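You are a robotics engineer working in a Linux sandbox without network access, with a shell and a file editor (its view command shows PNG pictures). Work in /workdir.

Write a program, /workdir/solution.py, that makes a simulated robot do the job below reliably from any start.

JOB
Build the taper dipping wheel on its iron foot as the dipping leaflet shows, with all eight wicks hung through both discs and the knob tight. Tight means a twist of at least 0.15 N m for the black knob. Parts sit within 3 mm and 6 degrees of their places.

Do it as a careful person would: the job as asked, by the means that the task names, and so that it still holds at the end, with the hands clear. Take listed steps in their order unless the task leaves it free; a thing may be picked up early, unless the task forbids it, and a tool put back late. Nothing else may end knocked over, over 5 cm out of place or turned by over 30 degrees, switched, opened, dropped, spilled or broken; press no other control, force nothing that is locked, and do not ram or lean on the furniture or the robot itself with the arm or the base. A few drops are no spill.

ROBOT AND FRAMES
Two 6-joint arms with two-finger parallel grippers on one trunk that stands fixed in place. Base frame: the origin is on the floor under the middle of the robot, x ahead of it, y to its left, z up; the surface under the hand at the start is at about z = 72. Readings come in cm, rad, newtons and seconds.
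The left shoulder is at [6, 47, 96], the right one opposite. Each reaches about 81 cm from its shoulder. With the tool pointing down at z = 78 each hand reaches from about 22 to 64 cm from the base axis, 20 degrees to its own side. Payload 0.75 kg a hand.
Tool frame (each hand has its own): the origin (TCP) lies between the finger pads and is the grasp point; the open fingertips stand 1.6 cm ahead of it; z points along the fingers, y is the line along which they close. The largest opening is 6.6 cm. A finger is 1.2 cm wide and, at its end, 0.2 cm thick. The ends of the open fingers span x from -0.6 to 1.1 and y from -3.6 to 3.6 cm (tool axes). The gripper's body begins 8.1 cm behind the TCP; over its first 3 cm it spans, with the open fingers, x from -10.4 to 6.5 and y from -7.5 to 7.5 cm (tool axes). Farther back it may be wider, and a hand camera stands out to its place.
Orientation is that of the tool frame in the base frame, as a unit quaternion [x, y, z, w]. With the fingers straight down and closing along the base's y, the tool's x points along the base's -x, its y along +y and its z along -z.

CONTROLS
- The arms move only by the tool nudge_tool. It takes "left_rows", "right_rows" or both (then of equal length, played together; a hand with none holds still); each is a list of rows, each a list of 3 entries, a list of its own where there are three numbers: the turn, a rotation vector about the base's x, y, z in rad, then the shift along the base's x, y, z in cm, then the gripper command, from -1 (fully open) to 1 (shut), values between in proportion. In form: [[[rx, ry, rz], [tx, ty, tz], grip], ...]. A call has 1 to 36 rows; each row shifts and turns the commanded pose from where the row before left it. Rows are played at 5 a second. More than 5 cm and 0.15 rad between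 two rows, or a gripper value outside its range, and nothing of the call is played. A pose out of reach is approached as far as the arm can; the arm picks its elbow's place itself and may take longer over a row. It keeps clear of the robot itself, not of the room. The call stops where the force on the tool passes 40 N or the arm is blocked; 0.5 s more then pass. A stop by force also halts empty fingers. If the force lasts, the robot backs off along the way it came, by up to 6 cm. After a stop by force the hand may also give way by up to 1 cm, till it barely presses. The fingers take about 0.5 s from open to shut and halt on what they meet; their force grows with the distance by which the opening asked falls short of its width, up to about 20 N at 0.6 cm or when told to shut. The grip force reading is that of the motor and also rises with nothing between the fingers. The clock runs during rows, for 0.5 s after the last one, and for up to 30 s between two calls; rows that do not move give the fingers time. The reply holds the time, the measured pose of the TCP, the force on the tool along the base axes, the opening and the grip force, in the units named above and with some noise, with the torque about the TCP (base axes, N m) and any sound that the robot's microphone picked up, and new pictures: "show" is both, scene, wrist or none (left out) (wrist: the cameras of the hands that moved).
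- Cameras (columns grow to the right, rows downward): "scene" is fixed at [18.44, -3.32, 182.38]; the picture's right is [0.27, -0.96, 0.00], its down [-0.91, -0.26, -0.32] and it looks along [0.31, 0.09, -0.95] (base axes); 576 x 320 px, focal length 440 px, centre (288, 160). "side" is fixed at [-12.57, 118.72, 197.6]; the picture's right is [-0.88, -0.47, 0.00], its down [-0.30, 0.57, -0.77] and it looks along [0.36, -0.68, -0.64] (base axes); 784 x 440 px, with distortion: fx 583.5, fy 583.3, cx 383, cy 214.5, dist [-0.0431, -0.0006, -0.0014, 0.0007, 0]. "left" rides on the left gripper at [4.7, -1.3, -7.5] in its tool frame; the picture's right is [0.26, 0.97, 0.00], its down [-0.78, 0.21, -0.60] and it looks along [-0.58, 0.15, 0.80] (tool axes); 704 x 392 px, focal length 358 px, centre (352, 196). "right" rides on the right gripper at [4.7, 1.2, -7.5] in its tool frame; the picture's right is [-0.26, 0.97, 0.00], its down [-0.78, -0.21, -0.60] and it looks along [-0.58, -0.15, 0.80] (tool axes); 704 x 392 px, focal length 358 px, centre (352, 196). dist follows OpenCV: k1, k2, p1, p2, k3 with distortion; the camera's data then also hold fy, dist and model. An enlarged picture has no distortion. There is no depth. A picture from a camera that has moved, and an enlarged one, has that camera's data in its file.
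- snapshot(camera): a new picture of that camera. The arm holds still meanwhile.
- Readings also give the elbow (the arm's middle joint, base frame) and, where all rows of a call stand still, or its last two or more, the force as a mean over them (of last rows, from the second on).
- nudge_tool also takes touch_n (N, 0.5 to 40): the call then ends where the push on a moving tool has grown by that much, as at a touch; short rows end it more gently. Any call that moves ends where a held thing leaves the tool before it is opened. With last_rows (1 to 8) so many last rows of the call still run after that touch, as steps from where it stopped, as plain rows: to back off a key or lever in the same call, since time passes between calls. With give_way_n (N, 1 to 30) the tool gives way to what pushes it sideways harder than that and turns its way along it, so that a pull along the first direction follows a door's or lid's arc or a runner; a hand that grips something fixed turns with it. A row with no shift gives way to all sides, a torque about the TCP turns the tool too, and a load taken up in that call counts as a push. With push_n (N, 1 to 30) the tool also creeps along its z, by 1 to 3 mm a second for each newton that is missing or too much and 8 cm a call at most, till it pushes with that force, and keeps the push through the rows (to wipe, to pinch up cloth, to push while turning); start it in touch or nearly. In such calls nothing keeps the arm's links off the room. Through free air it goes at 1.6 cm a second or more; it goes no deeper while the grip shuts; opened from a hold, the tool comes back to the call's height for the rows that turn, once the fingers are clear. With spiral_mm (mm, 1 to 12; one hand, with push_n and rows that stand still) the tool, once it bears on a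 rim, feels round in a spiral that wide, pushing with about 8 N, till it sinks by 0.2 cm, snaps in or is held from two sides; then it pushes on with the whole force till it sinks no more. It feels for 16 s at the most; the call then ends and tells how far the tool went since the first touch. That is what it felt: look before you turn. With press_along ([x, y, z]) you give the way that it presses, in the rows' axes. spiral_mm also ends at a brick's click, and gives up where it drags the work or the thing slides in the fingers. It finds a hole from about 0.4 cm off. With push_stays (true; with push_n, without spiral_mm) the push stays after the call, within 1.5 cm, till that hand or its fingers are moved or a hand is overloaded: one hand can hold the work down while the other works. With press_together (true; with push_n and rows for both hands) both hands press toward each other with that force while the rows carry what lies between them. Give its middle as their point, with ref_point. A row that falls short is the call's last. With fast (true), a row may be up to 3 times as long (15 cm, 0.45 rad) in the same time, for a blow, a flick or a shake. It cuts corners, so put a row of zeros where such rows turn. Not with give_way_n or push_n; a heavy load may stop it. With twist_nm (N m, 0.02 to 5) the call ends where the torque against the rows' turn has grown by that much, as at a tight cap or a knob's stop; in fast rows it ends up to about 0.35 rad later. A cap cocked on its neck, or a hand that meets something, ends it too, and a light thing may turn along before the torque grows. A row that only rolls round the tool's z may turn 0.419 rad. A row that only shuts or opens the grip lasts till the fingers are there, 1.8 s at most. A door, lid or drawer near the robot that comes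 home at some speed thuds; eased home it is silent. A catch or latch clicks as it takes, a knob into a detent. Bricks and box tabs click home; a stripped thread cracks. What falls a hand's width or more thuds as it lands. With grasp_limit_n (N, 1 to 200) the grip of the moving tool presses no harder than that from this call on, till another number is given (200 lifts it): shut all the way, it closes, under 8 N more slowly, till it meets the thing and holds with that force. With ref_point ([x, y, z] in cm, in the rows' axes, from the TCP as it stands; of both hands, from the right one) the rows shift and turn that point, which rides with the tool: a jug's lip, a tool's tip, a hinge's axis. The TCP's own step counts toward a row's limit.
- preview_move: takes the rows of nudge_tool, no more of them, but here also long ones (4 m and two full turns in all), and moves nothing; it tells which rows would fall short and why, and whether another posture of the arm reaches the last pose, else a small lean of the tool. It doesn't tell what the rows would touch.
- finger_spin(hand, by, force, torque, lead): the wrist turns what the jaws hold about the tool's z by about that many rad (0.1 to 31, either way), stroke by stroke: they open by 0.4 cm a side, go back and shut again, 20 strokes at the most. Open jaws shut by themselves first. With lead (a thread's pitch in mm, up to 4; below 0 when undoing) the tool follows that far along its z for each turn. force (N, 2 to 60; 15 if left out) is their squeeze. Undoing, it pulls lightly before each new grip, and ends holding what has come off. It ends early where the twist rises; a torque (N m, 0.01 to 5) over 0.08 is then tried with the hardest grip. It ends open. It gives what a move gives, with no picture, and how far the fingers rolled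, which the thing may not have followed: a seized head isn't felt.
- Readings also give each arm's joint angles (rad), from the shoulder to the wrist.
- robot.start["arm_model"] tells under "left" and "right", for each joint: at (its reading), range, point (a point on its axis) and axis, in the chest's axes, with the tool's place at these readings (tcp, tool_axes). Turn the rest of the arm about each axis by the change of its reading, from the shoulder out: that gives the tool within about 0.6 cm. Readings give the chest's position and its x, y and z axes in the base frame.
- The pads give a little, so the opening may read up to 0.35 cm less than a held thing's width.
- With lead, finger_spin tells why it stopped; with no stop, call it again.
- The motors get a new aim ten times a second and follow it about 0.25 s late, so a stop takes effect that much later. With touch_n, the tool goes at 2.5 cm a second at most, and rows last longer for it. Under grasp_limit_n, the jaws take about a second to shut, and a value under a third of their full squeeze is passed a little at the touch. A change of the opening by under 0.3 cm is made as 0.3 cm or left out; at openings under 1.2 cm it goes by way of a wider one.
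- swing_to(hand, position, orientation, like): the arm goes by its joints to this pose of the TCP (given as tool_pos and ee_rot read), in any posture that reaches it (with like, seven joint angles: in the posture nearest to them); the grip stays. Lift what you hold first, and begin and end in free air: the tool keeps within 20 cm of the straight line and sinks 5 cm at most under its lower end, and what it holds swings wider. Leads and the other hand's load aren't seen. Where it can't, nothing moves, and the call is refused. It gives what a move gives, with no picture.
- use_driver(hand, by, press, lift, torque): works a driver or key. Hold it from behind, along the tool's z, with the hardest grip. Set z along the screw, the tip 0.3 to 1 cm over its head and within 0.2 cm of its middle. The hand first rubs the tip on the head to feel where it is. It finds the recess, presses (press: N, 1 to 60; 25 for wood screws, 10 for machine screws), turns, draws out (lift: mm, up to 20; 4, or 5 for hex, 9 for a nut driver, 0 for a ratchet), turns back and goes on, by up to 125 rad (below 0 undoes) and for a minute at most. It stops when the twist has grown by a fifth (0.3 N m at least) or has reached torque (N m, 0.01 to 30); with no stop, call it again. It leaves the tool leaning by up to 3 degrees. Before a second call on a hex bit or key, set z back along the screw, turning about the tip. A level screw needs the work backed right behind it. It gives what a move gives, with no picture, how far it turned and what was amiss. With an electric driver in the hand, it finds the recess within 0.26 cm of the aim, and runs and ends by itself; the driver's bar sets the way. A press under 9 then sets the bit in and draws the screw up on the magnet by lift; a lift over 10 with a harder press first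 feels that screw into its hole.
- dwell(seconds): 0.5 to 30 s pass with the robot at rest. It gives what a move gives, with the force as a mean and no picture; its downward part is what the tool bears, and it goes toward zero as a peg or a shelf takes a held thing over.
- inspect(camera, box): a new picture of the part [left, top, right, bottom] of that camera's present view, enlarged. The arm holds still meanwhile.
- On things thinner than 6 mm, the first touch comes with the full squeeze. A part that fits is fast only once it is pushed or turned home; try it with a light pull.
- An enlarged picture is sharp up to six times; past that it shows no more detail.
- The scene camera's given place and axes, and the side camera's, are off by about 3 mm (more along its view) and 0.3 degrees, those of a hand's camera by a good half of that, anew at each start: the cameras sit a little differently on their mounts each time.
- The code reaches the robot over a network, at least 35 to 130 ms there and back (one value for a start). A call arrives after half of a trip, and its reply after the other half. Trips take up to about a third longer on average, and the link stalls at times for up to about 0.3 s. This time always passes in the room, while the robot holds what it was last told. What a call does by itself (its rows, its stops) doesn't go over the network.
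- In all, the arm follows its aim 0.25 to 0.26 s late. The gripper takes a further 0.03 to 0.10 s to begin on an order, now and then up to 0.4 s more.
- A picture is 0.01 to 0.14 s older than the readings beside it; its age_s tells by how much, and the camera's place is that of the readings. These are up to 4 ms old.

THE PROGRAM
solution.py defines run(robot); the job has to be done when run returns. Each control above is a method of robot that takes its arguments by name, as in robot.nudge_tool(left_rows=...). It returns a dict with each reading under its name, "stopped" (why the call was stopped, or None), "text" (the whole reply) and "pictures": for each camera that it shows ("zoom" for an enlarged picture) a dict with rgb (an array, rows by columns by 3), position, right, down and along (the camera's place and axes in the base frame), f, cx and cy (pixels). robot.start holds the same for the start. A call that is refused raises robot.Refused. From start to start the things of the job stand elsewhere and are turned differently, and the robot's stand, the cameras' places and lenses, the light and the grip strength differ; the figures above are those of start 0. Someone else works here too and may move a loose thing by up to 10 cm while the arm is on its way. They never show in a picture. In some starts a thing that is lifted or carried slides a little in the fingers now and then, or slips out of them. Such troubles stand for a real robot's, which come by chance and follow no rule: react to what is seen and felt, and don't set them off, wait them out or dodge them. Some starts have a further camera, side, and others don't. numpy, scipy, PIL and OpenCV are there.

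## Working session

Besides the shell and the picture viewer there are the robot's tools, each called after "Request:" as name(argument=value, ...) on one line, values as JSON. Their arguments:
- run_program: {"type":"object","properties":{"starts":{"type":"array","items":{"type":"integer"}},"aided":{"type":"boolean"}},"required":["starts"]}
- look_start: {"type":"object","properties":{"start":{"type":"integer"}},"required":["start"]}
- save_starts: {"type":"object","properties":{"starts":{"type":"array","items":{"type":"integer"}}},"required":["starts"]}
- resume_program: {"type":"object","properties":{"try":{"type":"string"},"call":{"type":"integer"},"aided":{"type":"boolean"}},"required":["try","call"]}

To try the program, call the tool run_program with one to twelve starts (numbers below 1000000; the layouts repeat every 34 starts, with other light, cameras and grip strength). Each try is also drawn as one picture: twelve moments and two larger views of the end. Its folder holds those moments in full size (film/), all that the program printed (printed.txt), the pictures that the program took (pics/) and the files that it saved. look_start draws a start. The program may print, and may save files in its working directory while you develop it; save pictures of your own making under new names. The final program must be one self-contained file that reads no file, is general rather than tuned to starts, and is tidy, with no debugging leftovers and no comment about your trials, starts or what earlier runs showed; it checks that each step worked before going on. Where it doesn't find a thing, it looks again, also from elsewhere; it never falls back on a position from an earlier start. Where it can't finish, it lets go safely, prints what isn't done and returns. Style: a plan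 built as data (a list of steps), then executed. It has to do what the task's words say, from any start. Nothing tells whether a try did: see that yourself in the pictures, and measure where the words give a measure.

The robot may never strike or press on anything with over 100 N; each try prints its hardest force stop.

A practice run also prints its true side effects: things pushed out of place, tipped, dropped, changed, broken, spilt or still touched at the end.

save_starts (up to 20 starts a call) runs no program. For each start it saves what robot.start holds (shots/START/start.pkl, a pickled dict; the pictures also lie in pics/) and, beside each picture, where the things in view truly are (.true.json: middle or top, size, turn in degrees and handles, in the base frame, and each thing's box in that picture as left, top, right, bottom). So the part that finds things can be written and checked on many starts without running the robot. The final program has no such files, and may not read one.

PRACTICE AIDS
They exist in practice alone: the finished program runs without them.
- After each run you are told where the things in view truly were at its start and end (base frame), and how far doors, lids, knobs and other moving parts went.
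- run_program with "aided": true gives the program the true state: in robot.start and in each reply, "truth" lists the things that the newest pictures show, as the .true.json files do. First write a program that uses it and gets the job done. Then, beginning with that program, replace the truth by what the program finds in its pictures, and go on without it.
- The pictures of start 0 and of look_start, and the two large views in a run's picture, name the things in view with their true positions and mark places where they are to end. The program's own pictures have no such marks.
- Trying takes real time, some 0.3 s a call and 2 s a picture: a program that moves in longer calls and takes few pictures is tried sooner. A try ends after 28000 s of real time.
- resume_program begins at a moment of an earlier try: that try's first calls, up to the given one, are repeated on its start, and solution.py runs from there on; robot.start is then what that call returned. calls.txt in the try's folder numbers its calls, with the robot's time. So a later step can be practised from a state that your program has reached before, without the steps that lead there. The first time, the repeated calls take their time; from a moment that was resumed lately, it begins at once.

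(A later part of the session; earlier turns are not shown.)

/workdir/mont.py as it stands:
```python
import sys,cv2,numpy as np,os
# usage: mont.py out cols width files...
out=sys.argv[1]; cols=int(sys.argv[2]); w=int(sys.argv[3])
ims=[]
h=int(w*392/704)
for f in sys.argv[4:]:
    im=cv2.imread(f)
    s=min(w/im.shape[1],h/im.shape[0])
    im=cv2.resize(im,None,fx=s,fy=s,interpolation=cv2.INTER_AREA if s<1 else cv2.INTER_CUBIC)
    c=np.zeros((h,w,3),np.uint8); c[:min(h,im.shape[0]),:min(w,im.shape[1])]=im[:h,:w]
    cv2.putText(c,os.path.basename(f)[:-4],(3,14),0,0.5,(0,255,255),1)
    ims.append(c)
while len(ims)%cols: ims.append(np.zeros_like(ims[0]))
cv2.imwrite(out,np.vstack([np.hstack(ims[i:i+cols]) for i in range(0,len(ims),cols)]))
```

Request:
run_program(starts=[30,31,32,33,106,210,314,421,512,631,725,830], aided=false)

```text
start 30: the program ran to its end; ended at 1115 s after 620 calls; force stops 0; side effects: none; picture: runs/033_start30/film.png
truly, at the start (base frame, cm): square post middle [35.7, 35.2, 79.9], turned -86.0 degrees; red guide disc middle [33.8, -21.9, 73.6], turned -29.0 degrees; blue wick disc middle [31.4, -42.6, 73.5], turned 147.0 degrees; wooden sleeve middle [49.3, -37.2, 74.9], turned 151.0 degrees; white keeper disc middle [51.6, -22.0, 73.4], turned -177.0 degrees; weighted wick middle [44.5, 38.3, 79.0], turned 4.0 degrees; weighted wick middle [44.9, 33.3, 79.0], turned 4.0 degrees; weighted wick middle [45.2, 28.4, 79.0], turned 4.0 degrees; weighted wick middle [45.6, 23.4, 79.0], turned 4.0 degrees; weighted wick middle [49.5, 38.7, 79.0], turned 4.0 degrees; weighted wick middle [49.9, 33.7, 79.0], turned 4.0 degrees; weighted wick middle [50.2, 28.7, 79.0], turned 4.0 degrees; black knob middle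 [26.2, 24.9, 73.5], turned 108.0 degrees; wick rack board middle [42.1, 30.6, 77.4], turned -86.0 degrees; iron foot middle [42.0, 0.0, 73.7], turned -90.0 degrees; disc board middle [42.1, -26.2, 72.3], turned -89.0 degrees
truly, at the end (base frame, cm): square post middle [42.0, 0.0, 80.8], turned -91.0 degrees; red guide disc middle [42.0, 0.0, 77.5], turned -89.0 degrees; blue wick disc middle [42.0, 0.0, 84.2], turned -90.0 degrees; wooden sleeve middle [42.0, 0.0, 80.8], turned -90.0 degrees; white keeper disc middle [42.0, 0.0, 86.1], turned 178.0 degrees; weighted wick middle [41.9, 4.4, 79.9], turned -15.0 degrees; weighted wick middle [42.0, -4.4, 79.9], turned -168.0 degrees; weighted wick middle [46.4, -0.1, 79.9], turned -7.0 degrees; weighted wick middle [37.6, 0.0, 79.9], turned -28.0 degrees; weighted wick middle [38.9, 3.1, 79.9], turned -33.0 degrees; weighted wick middle [45.1, -3.2, 79.9], turned -60.0 degrees; weighted wick middle [45.1, 3.1, 79.9], turned -32.0 degrees; weighted wick middle [38.9, -3.1, 79.9], turned -3.0 degrees; black knob middle [42.0, 0.0, 88.5], turned -140.0 degrees; wick rack board middle [42.0, 30.6, 77.4], turned -86.0 degrees; disc board middle [42.1, -26.2, 72.3], turned -89.0 degrees
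done: find the parts
done: stand the post in the foot
done: slide the red disc onto the post
done: slide the sleeve onto the post
done: slide the blue disc onto the post
done: hang wick 1 through both discs
done: hang wick 2 through both discs
done: hang wick 3 through both discs
done: hang wick 4 through both discs
done: hang wick 5 through both discs
done: hang wick 6 through both discs
done: hang wick 7 through both discs
done: hang wick 8 through both discs
done: slide the white keeper onto the post
done: screw the knob on tight
done: turn the wheel square with its foot
done: check the whole wheel

start 31: the program ran to its end; ended at 1094 s after 597 calls; force stops 0; side effects: none; picture: runs/033_start31/film.png
truly, at the start (base frame, cm): square post middle [44.8, 40.4, 79.9], turned -93.0 degrees; red guide disc middle [44.0, -13.6, 73.6], turned -91.0 degrees; blue wick disc middle [43.4, -33.4, 73.7], turned -6.0 degrees; wooden sleeve middle [55.7, -28.6, 74.9], turned 10.0 degrees; white keeper disc middle [64.2, -12.1, 73.4], turned -39.0 degrees; weighted wick middle [53.9, 42.5, 79.0], turned -3.0 degrees; weighted wick middle [53.7, 37.5, 79.0], turned -3.0 degrees; weighted wick middle [53.4, 32.5, 79.0], turned -3.0 degrees; weighted wick middle [53.2, 27.5, 79.0], turned -3.0 degrees; weighted wick middle [58.9, 42.2, 79.0], turned -3.0 degrees; weighted wick middle [58.7, 37.2, 79.0], turned -3.0 degrees; weighted wick middle [58.4, 32.3, 79.0], turned -3.0 degrees; weighted wick middle [58.2, 27.3, 79.0], turned -3.0 degrees; black knob middle [46.6, 33.0, 74.1], turned 122.0 degrees; iron foot middle [52.0, 5.0, 73.7], turned -90.0 degrees; wick rack board middle [50.6, 35.1, 77.4], turned -93.0 degrees
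truly, at the end (base frame, cm): square post middle [52.0, 5.0, 80.8], turned -177.0 degrees; red guide disc middle [52.0, 5.0, 77.5], turned -180.0 degrees; blue wick disc middle [52.0, 5.0, 84.2], turned -89.0 degrees; wooden sleeve middle [52.0, 5.0, 80.8], turned 2.0 degrees; white keeper disc middle [52.0, 5.0, 86.1], turned 2.0 degrees; weighted wick middle [52.0, 0.6, 79.9], turned -104.0 degrees; weighted wick middle [52.0, 9.4, 79.9], turned -17.0 degrees; weighted wick middle [47.5, 5.1, 79.9], turned -29.0 degrees; weighted wick middle [56.5, 4.9, 79.9], turned -151.0 degrees; weighted wick middle [55.1, 2.0, 79.9], turned -73.0 degrees; weighted wick middle [48.9, 8.1, 79.9], turned -46.0 degrees; weighted wick middle [48.8, 1.9, 79.9], turned -16.0 degrees; weighted wick middle [55.2, 8.1, 79.9], turned 0.0 degrees; black knob middle [52.0, 5.0, 88.5], turned 82.0 degrees; wick rack board middle [50.6, 35.1, 77.4], turned -93.0 degrees; disc board middle [50.6, -20.9, 72.3], turned -91.0 degrees
done: find the parts
done: stand the post in the foot
done: slide the red disc onto the post
done: slide the sleeve onto the post
done: slide the blue disc onto the post
done: hang wick 1 through both discs
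done: hang wick 2 through both discs
done: hang wick 3 through both discs
done: hang wick 4 through both discs
done: hang wick 5 through both discs
done: hang wick 6 through both discs
done: hang wick 7 through both discs
done: hang wick 8 through both discs
done: slide the white keeper onto the post
done: screw the knob on tight
done: turn the wheel square with its foot
done: check the whole wheel

start 32: the program ran to its end; ended at 1102 s after 600 calls; force stops 0; side effects: none; picture: runs/033_start32/film.png
truly, at the start (base frame, cm): square post middle [44.9, 42.3, 79.9], turned -94.0 degrees; red guide disc middle [46.7, -12.4, 73.6], turned -87.0 degrees; blue wick disc middle [46.8, -28.4, 73.7], turned -46.0 degrees; wooden sleeve middle [60.7, -31.3, 74.9], turned -40.0 degrees; white keeper disc middle [65.0, -9.3, 73.4], turned 15.0 degrees; weighted wick middle [54.0, 44.1, 79.0], turned -4.0 degrees; weighted wick middle [53.7, 39.1, 79.0], turned -4.0 degrees; weighted wick middle [53.3, 34.2, 79.0], turned -4.0 degrees; weighted wick middle [53.0, 29.2, 79.0], turned -4.0 degrees; weighted wick middle [59.0, 43.8, 79.0], turned -4.0 degrees; weighted wick middle [58.7, 38.8, 79.0], turned -4.0 degrees; weighted wick middle [58.3, 33.8, 79.0], turned -4.0 degrees; weighted wick middle [58.0, 28.8, 79.0], turned -4.0 degrees; black knob middle [47.2, 31.1, 74.1], turned 169.0 degrees; iron foot middle [52.0, 5.0, 73.7], turned -90.0 degrees; wick rack board middle [50.5, 36.9, 77.4], turned -94.0 degrees
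truly, at the end (base frame, cm): square post middle [52.0, 5.0, 80.8], turned -179.0 degrees; red guide disc middle [52.0, 5.0, 77.5], turned 179.0 degrees; blue wick disc middle [52.0, 5.0, 84.2], turned 90.0 degrees; wooden sleeve middle [52.0, 5.0, 80.8], turned -90.0 degrees; white keeper disc middle [52.0, 5.0, 86.1], turned 1.0 degrees; weighted wick middle [52.2, 9.4, 79.9], turned -46.0 degrees; weighted wick middle [51.9, 0.6, 79.9], turned -104.0 degrees; weighted wick middle [56.5, 4.8, 79.9], turned -165.0 degrees; weighted wick middle [47.6, 5.1, 79.9], turned -33.0 degrees; weighted wick middle [49.0, 8.1, 79.9], turned -40.0 degrees; weighted wick middle [55.1, 1.8, 79.9], turned -75.0 degrees; weighted wick middle [55.3, 8.0, 79.9], turned -46.0 degrees; weighted wick middle [48.8, 1.9, 79.9], turned -62.0 degrees; black knob middle [52.0, 5.0, 88.5], turned 131.0 degrees; wick rack board middle [50.7, 36.8, 77.4], turned -94.0 degrees; disc board middle [53.9, -19.2, 72.3], turned -87.0 degrees
done: find the parts
done: stand the post in the foot
done: slide the red disc onto the post
done: slide the sleeve onto the post
done: slide the blue disc onto the post
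done: hang wick 1 through both discs
done: hang wick 2 through both discs
done: hang wick 3 through both discs
done: hang wick 4 through both discs
done: hang wick 5 through both discs
done: hang wick 6 through both discs
done: hang wick 7 through both discs
done: hang wick 8 through both discs
done: slide the white keeper onto the post
done: screw the knob on tight
done: turn the wheel square with its foot
done: check the whole wheel

start 33: the program ran to its end; ended at 1122 s after 624 calls; force stops 0; side effects: none; picture: runs/033_start33/film.png
truly, at the start (base frame, cm): square post middle [41.5, 39.5, 79.9], turned -92.0 degrees; red guide disc middle [48.0, -10.8, 73.6], turned 96.0 degrees; blue wick disc middle [34.1, -25.0, 73.7], turned 90.0 degrees; wooden sleeve middle [50.4, -33.5, 74.9], turned 100.0 degrees; white keeper disc middle [59.1, -25.4, 73.4], turned 78.0 degrees; weighted wick middle [50.6, 41.8, 79.0], turned -2.0 degrees; weighted wick middle [50.4, 36.8, 79.0], turned -2.0 degrees; weighted wick middle [50.3, 31.8, 79.0], turned -2.0 degrees; weighted wick middle [50.2, 26.8, 79.0], turned -2.0 degrees; weighted wick middle [55.6, 41.7, 79.0], turned -2.0 degrees; weighted wick middle [55.4, 36.7, 79.0], turned -2.0 degrees; weighted wick middle [55.3, 31.7, 79.0], turned -2.0 degrees; weighted wick middle [55.2, 26.7, 79.0], turned -2.0 degrees; black knob middle [31.0, 47.8, 73.5], turned -38.0 degrees; wick rack board middle [47.4, 34.4, 77.4], turned -92.0 degrees; iron foot middle [47.0, 5.0, 73.7], turned -90.0 degrees
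truly, at the end (base frame, cm): square post middle [47.0, 5.0, 80.8], turned 0.0 degrees; red guide disc middle [46.9, 5.0, 77.5], turned 1.0 degrees; blue wick disc middle [46.9, 5.0, 84.2], turned 0.0 degrees; wooden sleeve middle [47.0, 5.0, 80.8], turned 90.0 degrees; white keeper disc middle [46.9, 5.0, 86.1], turned 180.0 degrees; weighted wick middle [42.5, 5.0, 79.9], turned -46.0 degrees; weighted wick middle [51.4, 5.1, 79.9], turned -27.0 degrees; weighted wick middle [47.0, 9.4, 79.9], turned -36.0 degrees; weighted wick middle [46.9, 0.6, 79.9], turned -16.0 degrees; weighted wick middle [43.7, 1.9, 79.9], turned -62.0 degrees; weighted wick middle [50.1, 8.1, 79.9], turned -29.0 degrees; weighted wick middle [43.9, 8.1, 79.9], turned -37.0 degrees; weighted wick middle [50.1, 1.9, 79.9], turned -45.0 degrees; black knob middle [47.0, 5.0, 88.5], turned -146.0 degrees; wick rack board middle [47.4, 34.3, 77.4], turned -92.0 degrees; disc board middle [46.9, -19.8, 72.3], turned -93.0 degrees
done: find the parts
done: stand the post in the foot
done: slide the red disc onto the post
done: slide the sleeve onto the post
done: slide the blue disc onto the post
done: hang wick 1 through both discs
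done: hang wick 2 through both discs
done: hang wick 3 through both discs
done: hang wick 4 through both discs
done: hang wick 5 through both discs
done: hang wick 6 through both discs
done: hang wick 7 through both discs
done: hang wick 8 through both discs
done: slide the white keeper onto the post
knob: the fingers missed the knob
done: screw the knob on tight
done: turn the wheel square with its foot
done: check the whole wheel

start 106: the program ran to its end; ended at 1079 s after 593 calls; force stops 0; side effects: none; picture: runs/033_start106/film.png
truly, at the start (base frame, cm): square post middle [40.6, 35.4, 79.9], turned -89.0 degrees; red guide disc middle [40.4, -17.3, 73.6], turned -91.0 degrees; blue wick disc middle [35.3, -34.1, 73.7], turned -140.0 degrees; wooden sleeve middle [54.0, -37.5, 74.9], turned 24.0 degrees; white keeper disc middle [58.6, -26.1, 73.4], turned 108.0 degrees; weighted wick middle [49.6, 38.1, 79.0], turned 1.0 degrees; weighted wick middle [49.7, 33.1, 79.0], turned 1.0 degrees; weighted wick middle [49.7, 28.1, 79.0], turned 1.0 degrees; weighted wick middle [49.8, 23.1, 79.0], turned 1.0 degrees; weighted wick middle [54.6, 38.2, 79.0], turned 1.0 degrees; weighted wick middle [54.7, 33.2, 79.0], turned 1.0 degrees; weighted wick middle [54.7, 28.2, 79.0], turned 1.0 degrees; weighted wick middle [54.8, 23.2, 79.0], turned 1.0 degrees; black knob middle [44.5, 27.7, 74.1], turned 37.0 degrees; wick rack board middle [46.7, 30.5, 77.4], turned -89.0 degrees; iron foot middle [47.0, 0.0, 73.7], turned -90.0 degrees
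truly, at the end (base frame, cm): square post middle [47.0, 0.0, 80.8], turned 91.0 degrees; red guide disc middle [47.0, 0.0, 77.5], turned 1.0 degrees; blue wick disc middle [47.0, 0.0, 84.2], turned 1.0 degrees; wooden sleeve middle [47.0, 0.0, 80.8], turned 0.0 degrees; white keeper disc middle [47.0, 0.0, 86.1], turned 91.0 degrees; weighted wick middle [46.8, 4.4, 79.9], turned -29.0 degrees; weighted wick middle [46.9, -4.6, 79.9], turned -161.0 degrees; weighted wick middle [51.3, -0.1, 79.9], turned -153.0 degrees; weighted wick middle [42.5, 0.0, 79.9], turned -12.0 degrees; weighted wick middle [43.8, 3.1, 79.9], turned -30.0 degrees; weighted wick middle [50.0, -3.2, 79.9], turned -59.0 degrees; weighted wick middle [50.0, 3.1, 79.9], turned -48.0 degrees; weighted wick middle [43.8, -3.1, 79.9], turned -28.0 degrees; black knob middle [47.0, 0.0, 88.5], turned -8.0 degrees; wick rack board middle [46.7, 30.5, 77.4], turned -89.0 degrees; disc board middle [47.1, -24.6, 72.3], turned -91.0 degrees
done: find the parts
done: stand the post in the foot
done: slide the red disc onto the post
done: slide the sleeve onto the post
done: slide the blue disc onto the post
done: hang wick 1 through both discs
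done: hang wick 2 through both discs
done: hang wick 3 through both discs
done: hang wick 4 through both discs
done: hang wick 5 through both discs
done: hang wick 6 through both discs
done: hang wick 7 through both discs
done: hang wick 8 through both discs
done: slide the white keeper onto the post
done: screw the knob on tight
done: turn the wheel square with its foot
done: check the whole wheel

start 210: the program ran to its end; ended at 1111 s after 604 calls; force stops 0; side effects: none; picture: runs/033_start210/film.png
truly, at the start (base frame, cm): square post middle [35.3, 39.5, 79.9], turned -91.0 degrees; red guide disc middle [36.5, -11.6, 73.6], turned 10.0 degrees; blue wick disc middle [37.2, -31.0, 73.7], turned 28.0 degrees; wooden sleeve middle [49.9, -32.8, 74.9], turned 42.0 degrees; white keeper disc middle [59.5, -12.5, 73.2], turned -105.0 degrees; weighted wick middle [44.3, 41.9, 79.0], turned -1.0 degrees; weighted wick middle [44.3, 36.9, 79.0], turned -1.0 degrees; weighted wick middle [44.2, 31.9, 79.0], turned -1.0 degrees; weighted wick middle [44.1, 26.9, 79.0], turned -1.0 degrees; weighted wick middle [49.3, 41.8, 79.0], turned -1.0 degrees; weighted wick middle [49.3, 36.8, 79.0], turned -1.0 degrees; weighted wick middle [49.2, 31.8, 79.0], turned -1.0 degrees; weighted wick middle [49.1, 26.8, 79.0], turned -1.0 degrees; black knob middle [38.0, 31.3, 74.1], turned 127.0 degrees; iron foot middle [42.0, 5.0, 73.7], turned -90.0 degrees; wick rack board middle [41.2, 34.4, 77.4], turned -91.0 degrees
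truly, at the end (base frame, cm): square post middle [41.9, 5.0, 80.8], turned -90.0 degrees; red guide disc middle [41.9, 5.0, 77.5], turned 87.0 degrees; blue wick disc middle [41.9, 5.0, 84.2], turned 177.0 degrees; wooden sleeve middle [41.9, 5.0, 80.8], turned -3.0 degrees; white keeper disc middle [41.9, 5.0, 86.1], turned -90.0 degrees; weighted wick middle [42.1, 9.5, 79.9], turned -77.0 degrees; weighted wick middle [41.6, 0.6, 79.9], turned -92.0 degrees; weighted wick middle [46.3, 4.7, 79.9], turned -31.0 degrees; weighted wick middle [37.5, 5.3, 79.9], turned -50.0 degrees; weighted wick middle [39.0, 8.4, 79.9], turned -65.0 degrees; weighted wick middle [44.8, 1.6, 79.9], turned -60.0 degrees; weighted wick middle [45.2, 7.9, 79.9], turned -43.0 degrees; weighted wick middle [38.6, 2.1, 79.9], turned -38.0 degrees; black knob middle [41.9, 5.0, 88.5], turned 111.0 degrees; wick rack board middle [41.3, 34.5, 77.4], turned -91.0 degrees; disc board middle [42.0, -20.0, 72.3], turned -90.0 degrees
done: find the parts
done: stand the post in the foot
done: slide the red disc onto the post
done: slide the sleeve onto the post
done: slide the blue disc onto the post
done: hang wick 1 through both discs
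done: hang wick 2 through both discs
done: hang wick 3 through both discs
done: hang wick 4 through both discs
done: hang wick 5 through both discs
done: hang wick 6 through both discs
done: hang wick 7 through both discs
done: hang wick 8 through both discs
done: slide the white keeper onto the post
done: screw the knob on tight
done: turn the wheel square with its foot
done: check the whole wheel

start 314: the program ran to its end; ended at 1158 s after 634 calls; force stops 0; side effects: none; picture: runs/033_start314/film.png
truly, at the start (base frame, cm): square post middle [41.0, 36.0, 79.9], turned -90.0 degrees; red guide disc middle [44.1, -22.3, 73.6], turned 108.0 degrees; blue wick disc middle [43.0, -41.4, 73.5], turned -8.0 degrees; wooden sleeve middle [53.9, -33.0, 74.9], turned -97.0 degrees; white keeper disc middle [61.1, -23.2, 73.4], turned 52.0 degrees; weighted wick middle [50.0, 38.5, 79.0], turned 0.0 degrees; weighted wick middle [50.0, 33.5, 79.0], turned 0.0 degrees; weighted wick middle [50.0, 28.5, 79.0], turned 0.0 degrees; weighted wick middle [50.0, 23.5, 79.0], turned 0.0 degrees; weighted wick middle [55.0, 38.5, 79.0], turned 0.0 degrees; weighted wick middle [55.0, 33.5, 79.0], turned 0.0 degrees; weighted wick middle [55.0, 28.5, 79.0], turned 0.0 degrees; weighted wick middle [55.0, 23.5, 79.0], turned 0.0 degrees; black knob middle [32.4, 34.0, 73.5], turned -167.0 degrees; wick rack board middle [47.0, 31.0, 77.4], turned -90.0 degrees; iron foot middle [47.0, 0.0, 73.7], turned -90.0 degrees
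truly, at the end (base frame, cm): square post middle [47.0, 0.0, 80.8], turned -91.0 degrees; red guide disc middle [47.0, 0.0, 77.5], turned 1.0 degrees; blue wick disc middle [47.0, 0.0, 84.2], turned 91.0 degrees; wooden sleeve middle [47.0, 0.0, 80.8], turned 1.0 degrees; white keeper disc middle [47.0, 0.0, 86.1], turned 89.0 degrees; weighted wick middle [46.9, 4.4, 79.9], turned -30.0 degrees; weighted wick middle [46.9, -4.5, 79.9], turned 12.0 degrees; weighted wick middle [51.4, 0.0, 79.9], turned 45.0 degrees; weighted wick middle [42.6, 0.0, 79.9], turned -33.0 degrees; weighted wick middle [43.9, 3.2, 79.9], turned -46.0 degrees; weighted wick middle [50.1, -3.2, 79.9], turned 36.0 degrees; weighted wick middle [50.1, 3.1, 79.9], turned 1.0 degrees; weighted wick middle [43.8, -3.1, 79.9], turned -17.0 degrees; black knob middle [47.0, 0.0, 88.5], turned -85.0 degrees; wick rack board middle [47.0, 31.0, 77.4], turned -90.0 degrees; disc board middle [47.7, -25.0, 72.3], turned -97.0 degrees
done: find the parts
done: stand the post in the foot
done: slide the red disc onto the post
done: slide the sleeve onto the post
done: slide the blue disc onto the post
done: hang wick 1 through both discs
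done: hang wick 2 through both discs
done: hang wick 3 through both discs
done: hang wick 4 through both discs
done: hang wick 5 through both discs
done: hang wick 6 through both discs
done: hang wick 7 through both discs
done: hang wick 8 through both discs
done: slide the white keeper onto the post
done: screw the knob on tight
done: turn the wheel square with its foot
done: check the whole wheel

start 421: the program ran to its end; ended at 1158 s after 605 calls; force stops 0; side effects: none; picture: runs/033_start421/film.png
truly, at the start (base frame, cm): square post middle [41.7, 35.8, 79.9], turned -92.0 degrees; red guide disc middle [40.6, -21.7, 73.6], turned -116.0 degrees; blue wick disc middle [39.6, -41.9, 73.5], turned -129.0 degrees; wooden sleeve middle [52.1, -35.8, 74.9], turned 91.0 degrees; white keeper disc middle [59.7, -21.0, 73.4], turned -76.0 degrees; weighted wick middle [50.8, 38.0, 79.0], turned -2.0 degrees; weighted wick middle [50.6, 33.0, 79.0], turned -2.0 degrees; weighted wick middle [50.5, 28.0, 79.0], turned -2.0 degrees; weighted wick middle [50.3, 23.0, 79.0], turned -2.0 degrees; weighted wick middle [55.8, 37.9, 79.0], turned -2.0 degrees; weighted wick middle [55.6, 32.9, 79.0], turned -2.0 degrees; weighted wick middle [55.5, 27.9, 79.0], turned -2.0 degrees; weighted wick middle [55.3, 22.9, 79.0], turned -2.0 degrees; black knob middle [31.5, 28.8, 73.5], turned 142.0 degrees; iron foot middle [47.0, 0.0, 73.7], turned -90.0 degrees; wick rack board middle [47.5, 30.6, 77.4], turned -92.0 degrees
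truly, at the end (base frame, cm): square post middle [47.0, 0.0, 80.8], turned -91.0 degrees; red guide disc middle [47.0, 0.0, 77.5], turned 179.0 degrees; blue wick disc middle [47.0, 0.0, 84.2], turned -1.0 degrees; wooden sleeve middle [47.0, 0.0, 80.8], turned 180.0 degrees; white keeper disc middle [47.0, 0.0, 86.1], turned -91.0 degrees; weighted wick middle [47.1, 4.4, 79.9], turned -46.0 degrees; weighted wick middle [46.9, -4.4, 79.9], turned -107.0 degrees; weighted wick middle [51.4, -0.1, 79.9], turned -153.0 degrees; weighted wick middle [42.6, 0.1, 79.9], turned -17.0 degrees; weighted wick middle [43.9, 3.3, 79.9], turned -31.0 degrees; weighted wick middle [50.0, -3.3, 79.9], turned -80.0 degrees; weighted wick middle [50.1, 3.1, 79.9], turned -44.0 degrees; weighted wick middle [43.7, -3.0, 79.9], turned -7.0 degrees; black knob middle [47.0, 0.0, 88.5], turned 52.0 degrees; wick rack board middle [47.6, 30.6, 77.4], turned -92.0 degrees; disc board middle [49.3, -26.3, 72.3], turned -93.0 degrees
done: find the parts
done: stand the post in the foot
done: slide the red disc onto the post
done: slide the sleeve onto the post
done: slide the blue disc onto the post
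done: hang wick 1 through both discs
done: hang wick 2 through both discs
done: hang wick 3 through both discs
done: hang wick 4 through both discs
done: hang wick 5 through both discs
done: hang wick 6 through both discs
done: hang wick 7 through both discs
done: hang wick 8 through both discs
done: slide the white keeper onto the post
done: screw the knob on tight
done: turn the wheel square with its foot
done: check the whole wheel

start 512: the program ran to its end; ended at 1222 s after 651 calls; force stops 0; side effects: none; picture: runs/033_start512/film.png
truly, at the start (base frame, cm): square post middle [40.3, 34.6, 79.9], turned -88.0 degrees; red guide disc middle [40.8, -19.6, 73.6], turned -97.0 degrees; blue wick disc middle [42.5, -39.1, 73.7], turned 89.0 degrees; wooden sleeve middle [39.5, -28.5, 74.9], turned -69.0 degrees; white keeper disc middle [63.5, -19.2, 73.3], turned -24.0 degrees; weighted wick middle [49.2, 37.4, 79.0], turned 2.0 degrees; weighted wick middle [49.4, 32.4, 79.0], turned 2.0 degrees; weighted wick middle [49.6, 27.4, 79.0], turned 2.0 degrees; weighted wick middle [49.8, 22.4, 79.0], turned 2.0 degrees; weighted wick middle [54.2, 37.6, 79.0], turned 2.0 degrees; weighted wick middle [54.4, 32.6, 79.0], turned 2.0 degrees; weighted wick middle [54.6, 27.6, 79.0], turned 2.0 degrees; weighted wick middle [54.8, 22.7, 79.0], turned 2.0 degrees; black knob middle [30.8, 22.8, 73.5], turned 161.0 degrees; wick rack board middle [46.5, 29.8, 77.4], turned -88.0 degrees; iron foot middle [47.0, 0.0, 73.7], turned -90.0 degrees
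truly, at the end (base frame, cm): square post middle [47.0, 0.0, 80.8], turned -90.0 degrees; red guide disc middle [47.0, 0.0, 77.5], turned 1.0 degrees; blue wick disc middle [47.0, 0.0, 84.2], turned 0.0 degrees; wooden sleeve middle [47.1, -0.1, 80.8], turned -180.0 degrees; white keeper disc middle [47.1, 0.0, 86.1], turned -1.0 degrees; weighted wick middle [42.5, 0.0, 79.9], turned -47.0 degrees; weighted wick middle [51.4, -0.1, 79.9], turned -152.0 degrees; weighted wick middle [47.0, 4.5, 79.9], turned -14.0 degrees; weighted wick middle [47.0, -4.5, 79.9], turned -77.0 degrees; weighted wick middle [43.9, -3.2, 79.9], turned -76.0 degrees; weighted wick middle [50.2, 3.1, 79.9], turned -1.0 degrees; weighted wick middle [43.9, 3.2, 79.9], turned -16.0 degrees; weighted wick middle [50.1, -3.2, 79.9], turned -46.0 degrees; black knob middle [47.0, 0.0, 88.5], turned 80.0 degrees; wick rack board middle [46.5, 29.8, 77.4], turned -88.0 degrees; disc board middle [46.7, -27.6, 72.3], turned -97.0 degrees
done: find the parts
done: stand the post in the foot
done: slide the red disc onto the post
done: slide the sleeve onto the post
done: slide the blue disc onto the post
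done: hang wick 1 through both discs
done: hang wick 2 through both discs
done: hang wick 3 through both discs
done: hang wick 4 through both discs
done: hang wick 5 through both discs
done: hang wick 6 through both discs
done: hang wick 7 through both discs
done: hang wick 8 through both discs
done: slide the white keeper onto the post
done: screw the knob on tight
done: turn the wheel square with its foot
done: check the whole wheel

start 631: the program ran to its end; ended at 1178 s after 627 calls; force stops 0; side effects: none; picture: runs/033_start631/film.png
truly, at the start (base frame, cm): square post middle [29.8, 35.1, 79.9], turned -86.0 degrees; red guide disc middle [32.0, -27.7, 73.6], turned -93.0 degrees; blue wick disc middle [30.4, -41.7, 73.5], turned 87.0 degrees; wooden sleeve middle [43.8, -35.3, 74.9], turned 115.0 degrees; white keeper disc middle [53.5, -10.8, 73.2], turned -170.0 degrees; weighted wick middle [38.6, 38.3, 79.0], turned 4.0 degrees; weighted wick middle [39.0, 33.3, 79.0], turned 4.0 degrees; weighted wick middle [39.3, 28.3, 79.0], turned 4.0 degrees; weighted wick middle [39.7, 23.3, 79.0], turned 4.0 degrees; weighted wick middle [43.6, 38.7, 79.0], turned 4.0 degrees; weighted wick middle [43.9, 33.7, 79.0], turned 4.0 degrees; weighted wick middle [44.3, 28.7, 79.0], turned 4.0 degrees; weighted wick middle [44.7, 23.7, 79.0], turned 4.0 degrees; black knob middle [29.2, 20.8, 74.1], turned 0.0 degrees; wick rack board middle [36.2, 30.6, 77.4], turned -86.0 degrees; iron foot middle [37.0, 0.0, 73.7], turned -90.0 degrees
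truly, at the end (base frame, cm): square post middle [37.0, 0.0, 80.8], turned -177.0 degrees; red guide disc middle [37.0, 0.0, 77.5], turned 0.0 degrees; blue wick disc middle [37.0, 0.0, 84.2], turned -90.0 degrees; wooden sleeve middle [37.0, 0.0, 80.8], turned 180.0 degrees; white keeper disc middle [37.0, 0.0, 86.1], turned -178.0 degrees; weighted wick middle [32.6, 0.1, 79.9], turned -48.0 degrees; weighted wick middle [41.4, -0.1, 79.9], turned -96.0 degrees; weighted wick middle [37.1, 4.4, 79.9], turned -32.0 degrees; weighted wick middle [36.9, -4.5, 79.9], turned -59.0 degrees; weighted wick middle [33.9, -3.1, 79.9], turned -75.0 degrees; weighted wick middle [40.2, 3.1, 79.9], turned -64.0 degrees; weighted wick middle [34.0, 3.2, 79.9], turned -62.0 degrees; weighted wick middle [40.1, -3.3, 79.9], turned -45.0 degrees; black knob middle [37.0, 0.0, 88.5], turned -40.0 degrees; wick rack board middle [36.2, 30.6, 77.4], turned -86.0 degrees; disc board middle [36.6, -25.9, 72.3], turned -98.0 degrees
done: find the parts
done: stand the post in the foot
done: slide the red disc onto the post
done: slide the sleeve onto the post
done: slide the blue disc onto the post
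done: hang wick 1 through both discs
done: hang wick 2 through both discs
done: hang wick 3 through both discs
done: hang wick 4 through both discs
done: hang wick 5 through both discs
done: hang wick 6 through both discs
done: hang wick 7 through both discs
done: hang wick 8 through both discs
done: slide the white keeper onto the post
done: screw the knob on tight
done: turn the wheel square with its foot
done: check the whole wheel

start 725: the program ran to its end; ended at 1123 s after 625 calls; force stops 0; side effects: none; picture: runs/033_start725/film.png
truly, at the start (base frame, cm): square post middle [35.3, 39.0, 79.9], turned -88.0 degrees; red guide disc middle [39.3, -18.0, 73.6], turned 1.0 degrees; blue wick disc middle [31.3, -32.9, 73.7], turned 100.0 degrees; wooden sleeve middle [49.0, -32.9, 74.9], turned 66.0 degrees; white keeper disc middle [55.5, -19.0, 73.4], turned 120.0 degrees; weighted wick middle [44.2, 41.9, 79.0], turned 2.0 degrees; weighted wick middle [44.3, 36.9, 79.0], turned 2.0 degrees; weighted wick middle [44.5, 31.9, 79.0], turned 2.0 degrees; weighted wick middle [44.7, 26.9, 79.0], turned 2.0 degrees; weighted wick middle [49.2, 42.1, 79.0], turned 2.0 degrees; weighted wick middle [49.3, 37.1, 79.0], turned 2.0 degrees; weighted wick middle [49.5, 32.1, 79.0], turned 2.0 degrees; weighted wick middle [49.7, 27.1, 79.0], turned 2.0 degrees; black knob middle [39.7, 30.0, 74.1], turned 60.0 degrees; wick rack board middle [41.4, 34.3, 77.4], turned -88.0 degrees; iron foot middle [42.0, 5.0, 73.7], turned -90.0 degrees
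truly, at the end (base frame, cm): square post middle [42.0, 5.0, 80.8], turned -179.0 degrees; red guide disc middle [42.0, 5.0, 77.5], turned 91.0 degrees; blue wick disc middle [42.0, 5.0, 84.2], turned 1.0 degrees; wooden sleeve middle [42.0, 5.0, 80.8], turned -179.0 degrees; white keeper disc middle [42.0, 5.0, 86.1], turned -179.0 degrees; weighted wick middle [37.7, 5.0, 79.9], turned -44.0 degrees; weighted wick middle [46.5, 5.0, 79.9], turned -29.0 degrees; weighted wick middle [41.9, 9.4, 79.9], turned 0.0 degrees; weighted wick middle [42.2, 0.5, 79.9], turned -27.0 degrees; weighted wick middle [39.1, 1.8, 79.9], turned -27.0 degrees; weighted wick middle [45.2, 8.2, 79.9], turned -16.0 degrees; weighted wick middle [38.9, 8.1, 79.9], turned -28.0 degrees; weighted wick middle [45.3, 2.0, 79.9], turned -12.0 degrees; black knob middle [42.0, 5.0, 88.5], turned 59.0 degrees; wick rack board middle [41.5, 34.2, 77.4], turned -88.0 degrees; disc board middle [41.6, -23.5, 72.3], turned -83.0 degrees
done: find the parts
done: stand the post in the foot
done: slide the red disc onto the post
sleeve: the sleeve is not where it was
done: slide the sleeve onto the post
done: slide the blue disc onto the post
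done: hang wick 1 through both discs
done: hang wick 2 through both discs
done: hang wick 3 through both discs
done: hang wick 4 through both discs
done: hang wick 5 through both discs
done: hang wick 6 through both discs
done: hang wick 7 through both discs
done: hang wick 8 through both discs
done: slide the white keeper onto the post
done: screw the knob on tight
done: turn the wheel square with its foot
done: check the whole wheel

start 830: the program ran to its end; ended at 1095 s after 591 calls; force stops 0; side effects: none; picture: runs/033_start830/film.png
truly, at the start (base frame, cm): square post middle [36.6, 34.9, 79.9], turned -89.0 degrees; red guide disc middle [35.3, -17.6, 73.6], turned 132.0 degrees; blue wick disc middle [34.9, -33.2, 73.7], turned 92.0 degrees; wooden sleeve middle [49.5, -37.1, 74.9], turned 167.0 degrees; white keeper disc middle [53.0, -27.5, 73.4], turned -110.0 degrees; weighted wick middle [45.6, 37.4, 79.0], turned 1.0 degrees; weighted wick middle [45.6, 32.4, 79.0], turned 1.0 degrees; weighted wick middle [45.7, 27.4, 79.0], turned 1.0 degrees; weighted wick middle [45.7, 22.4, 79.0], turned 1.0 degrees; weighted wick middle [50.6, 37.5, 79.0], turned 1.0 degrees; weighted wick middle [50.6, 32.5, 79.0], turned 1.0 degrees; weighted wick middle [50.7, 27.5, 79.0], turned 1.0 degrees; weighted wick middle [50.7, 22.5, 79.0], turned 1.0 degrees; black knob middle [28.8, 32.4, 73.5], turned 112.0 degrees; iron foot middle [42.0, 0.0, 73.7], turned -90.0 degrees; wick rack board middle [42.6, 29.9, 77.4], turned -89.0 degrees
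truly, at the end (base frame, cm): square post middle [42.0, 0.0, 80.8], turned -89.0 degrees; red guide disc middle [42.0, 0.0, 77.5], turned -89.0 degrees; blue wick disc middle [42.0, 0.0, 84.2], turned 1.0 degrees; wooden sleeve middle [42.0, 0.0, 80.8], turned -89.0 degrees; white keeper disc middle [42.0, 0.0, 86.1], turned -89.0 degrees; weighted wick middle [37.5, 0.0, 79.9], turned -63.0 degrees; weighted wick middle [46.5, 0.0, 79.9], turned -91.0 degrees; weighted wick middle [42.0, 4.4, 79.9], turned -31.0 degrees; weighted wick middle [42.0, -4.6, 79.9], turned -75.0 degrees; weighted wick middle [38.8, -3.2, 79.9], turned -43.0 degrees; weighted wick middle [45.2, 3.1, 79.9], turned -32.0 degrees; weighted wick middle [38.8, 3.2, 79.9], turned -14.0 degrees; weighted wick middle [45.2, -3.1, 79.9], turned -44.0 degrees; black knob middle [42.0, 0.0, 88.5], turned 23.0 degrees; wick rack board middle [42.7, 29.9, 77.4], turned -90.0 degrees; disc board middle [43.9, -25.1, 72.3], turned -94.0 degrees
done: find the parts
done: stand the post in the foot
done: slide the red disc onto the post
done: slide the sleeve onto the post
done: slide the blue disc onto the post
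done: hang wick 1 through both discs
done: hang wick 2 through both discs
done: hang wick 3 through both discs
done: hang wick 4 through both discs
done: hang wick 5 through both discs
done: hang wick 6 through both discs
done: hang wick 7 through both discs
done: hang wick 8 through both discs
done: slide the white keeper onto the post
done: screw the knob on tight
done: turn the wheel square with its foot
done: check the whole wheel
```

```bash
cd /workdir && cmp solution.py runs/033_start30/solution.py && cmp solution.py bak/final_022.py && echo same && grep -c -i "truth\|probe\|open(" solution.py; F=""; for s in 30 31 32 33 106 210 314 421 512 631 725 830; do cp $(ls runs/033_start$s/pics/*.png | tail -1) /tmp/end_$s.png; F="$F /tmp/end_$s.png"; done; python3 mont.py /tmp/mend.png 3 520 $F
```

```text
same
2
```

View /tmp/mend.png

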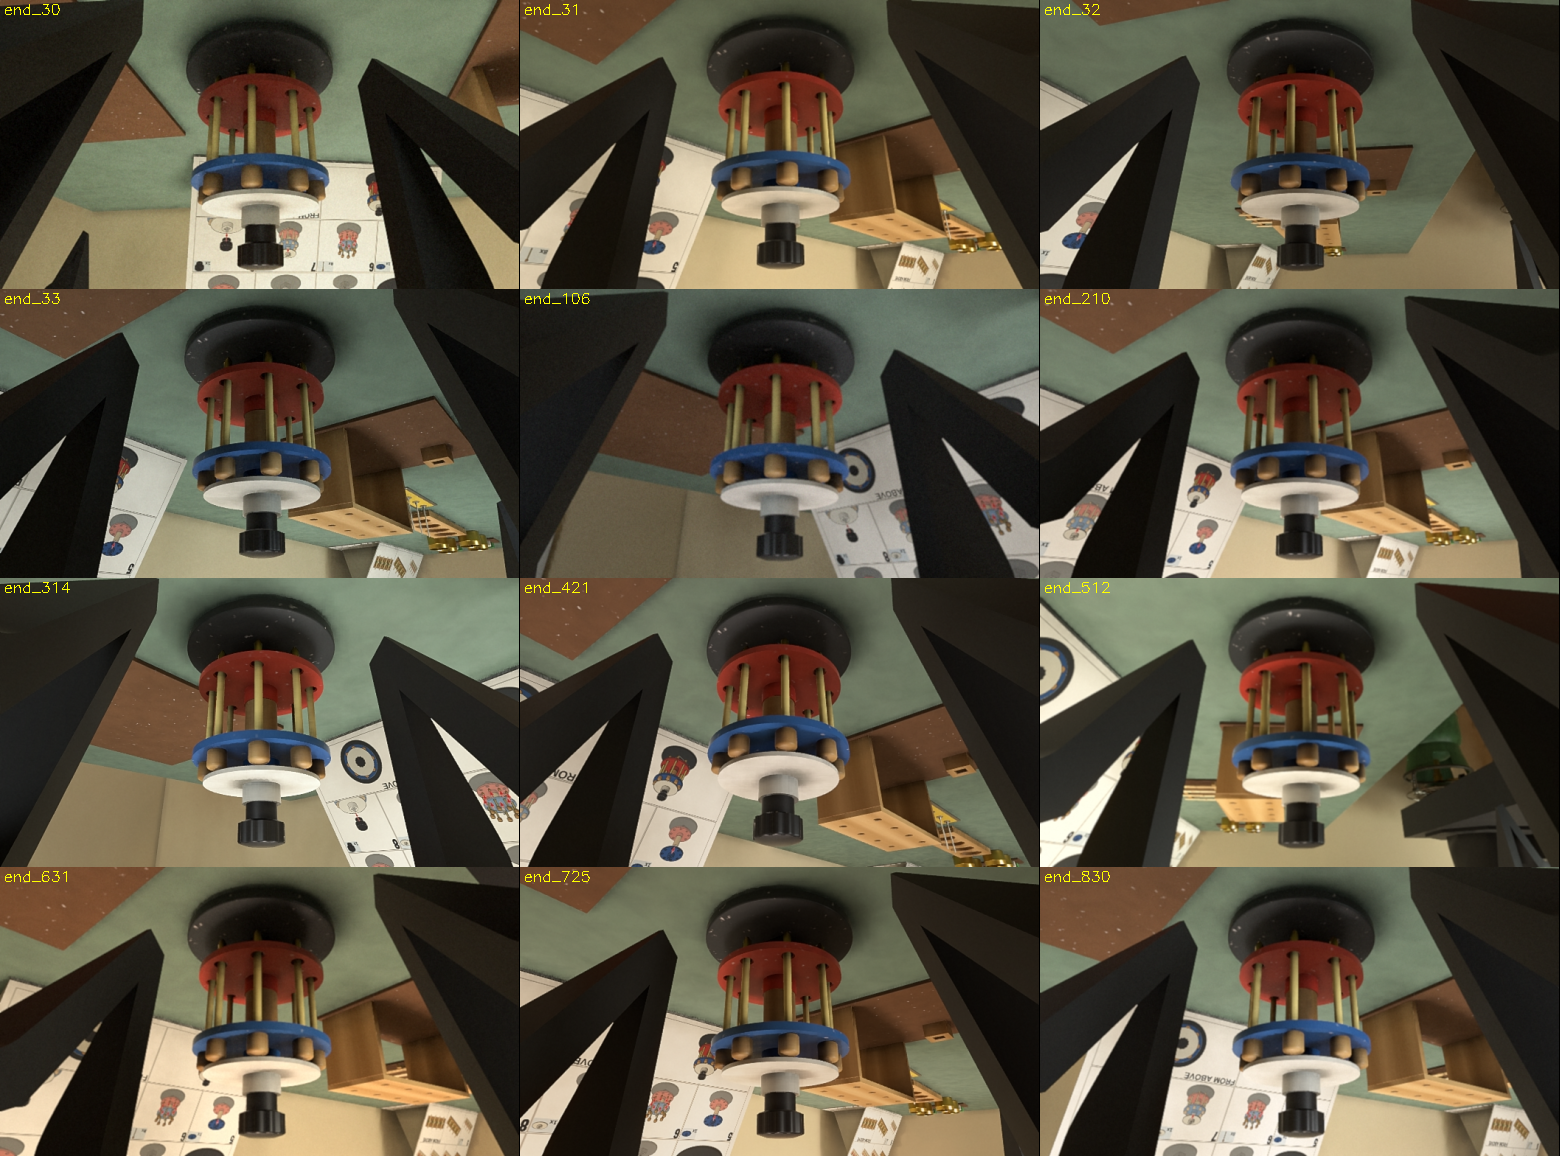

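View /workdir/runs/033_start33/film.png

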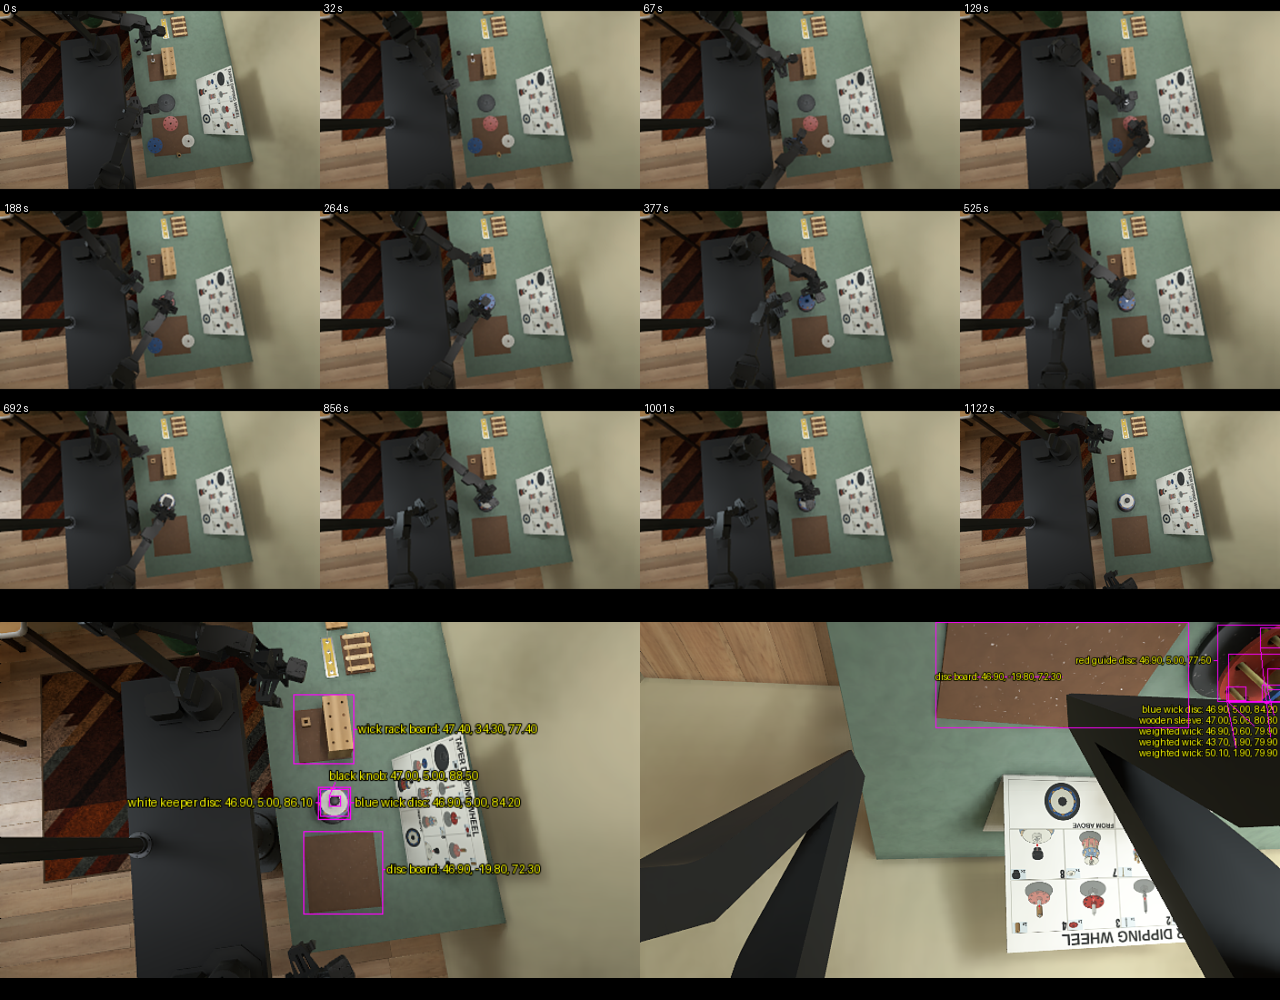

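View /workdir/runs/033_start725/film.png

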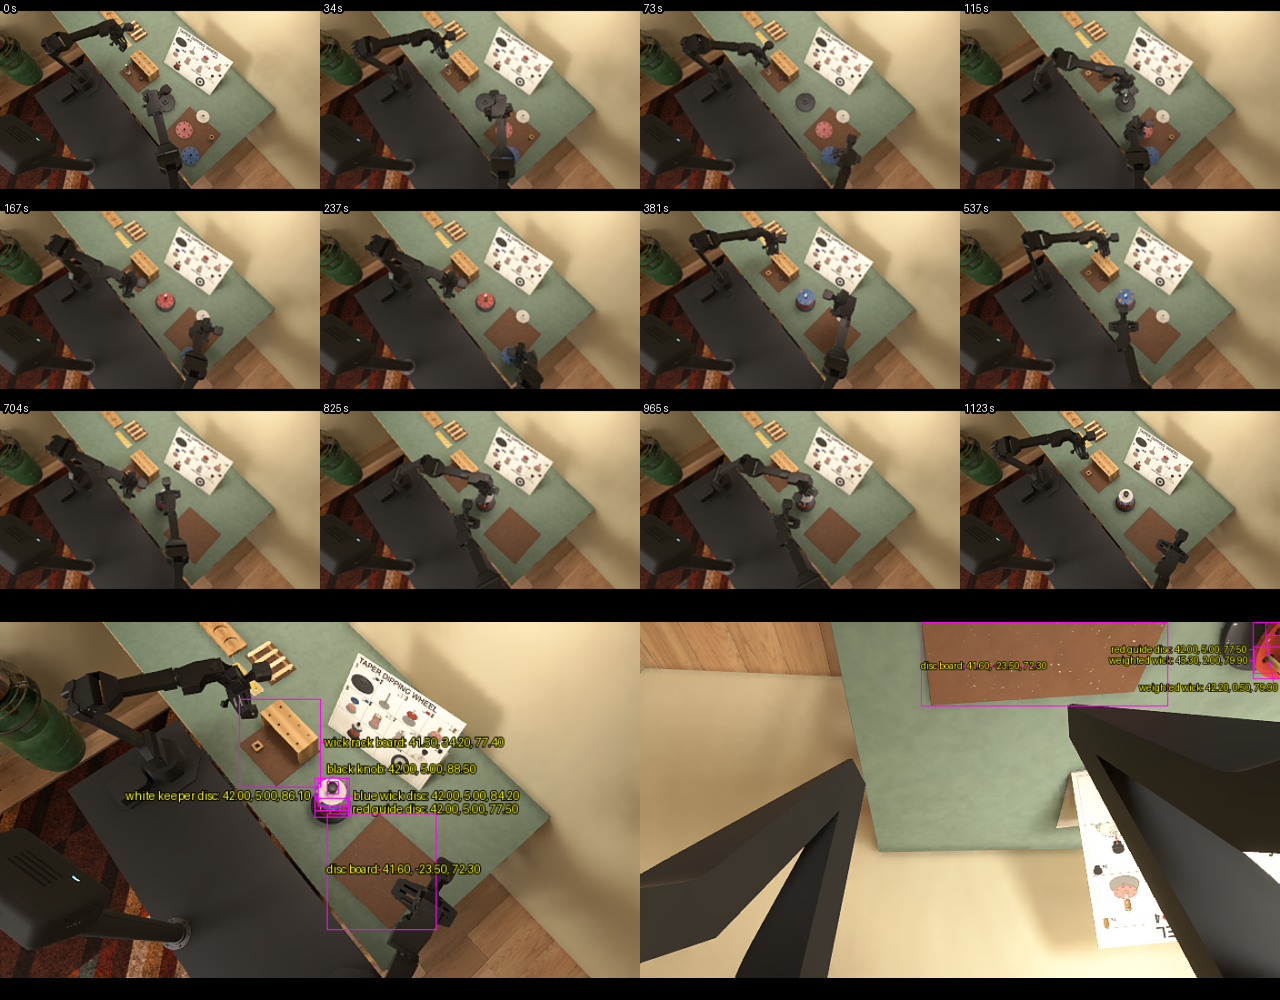

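```bash
cd /workdir && grep -n -i "truth\|probe\|open(" solution.py; grep -n "print(" solution.py; grep -n "#" solution.py | grep -v "# -----" | cut -c1-150
```

```text
255:        probes = rows[:, [0, 1, 6]]
258:            seen &= ~solid.hides(eye, probes, -0.02)
2052:                print(f"{name}: {trouble}")
2086:                print(f"{hand.side} hand: {trouble}")
2132:            print("done:", words)
2135:        print("stopped:", trouble)
2138:        print("not done:", words)
263:# Each part's frame has its origin at its lower end and z along its axis.
384:# Each paint is told by its redness, blueness and lightness beside those of the table.
400:    girth: float  # the radius that tells its distance in a picture
402:    area: tuple  # the least and the most of its paint that shows, in square cm
403:    spot: float  # the height of that paint over the floor
404:    rests: list  # its poses on the floor
405:    rock: float  # how far it may be tipped from those
406:    drift: np.ndarray  # how far it may be from where the last look put it
408:    ledge: float = 0.0  # the fingertips stay above this height
409:    square: bool = False  # it fits its seat only at quarter turns
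410:    flat: bool = False  # it is gripped only on its faces
411:    stands: list = None  # the poses in which it may be put down
412:    twins: list = None  # the turns after which it looks the same but for its bore
413:    sure: float = 0.58  # the share of its edges that tells it from other things
414:    bared: float = 0.0  # the share of it that has to be in view for that
1552:    hover: float  # at this height it is well clear of the base
1553:    play: np.ndarray = None  # how loosely it sits
1554:    gap: float = 0.15  # how far off centre it still finds its way in
1555:    drops: tuple = (0.0,)  # the heights at which it may be let go
1556:    thread: float = 0.0  # the height from which it is screwed down
1566:    notches: int = 0  # how far it is turned on its thread in one stroke
1593:    daring = 0.0  # how much of the usual room round the hand may be missing
2110:# Each step has its words, its action and that action's arguments.
```

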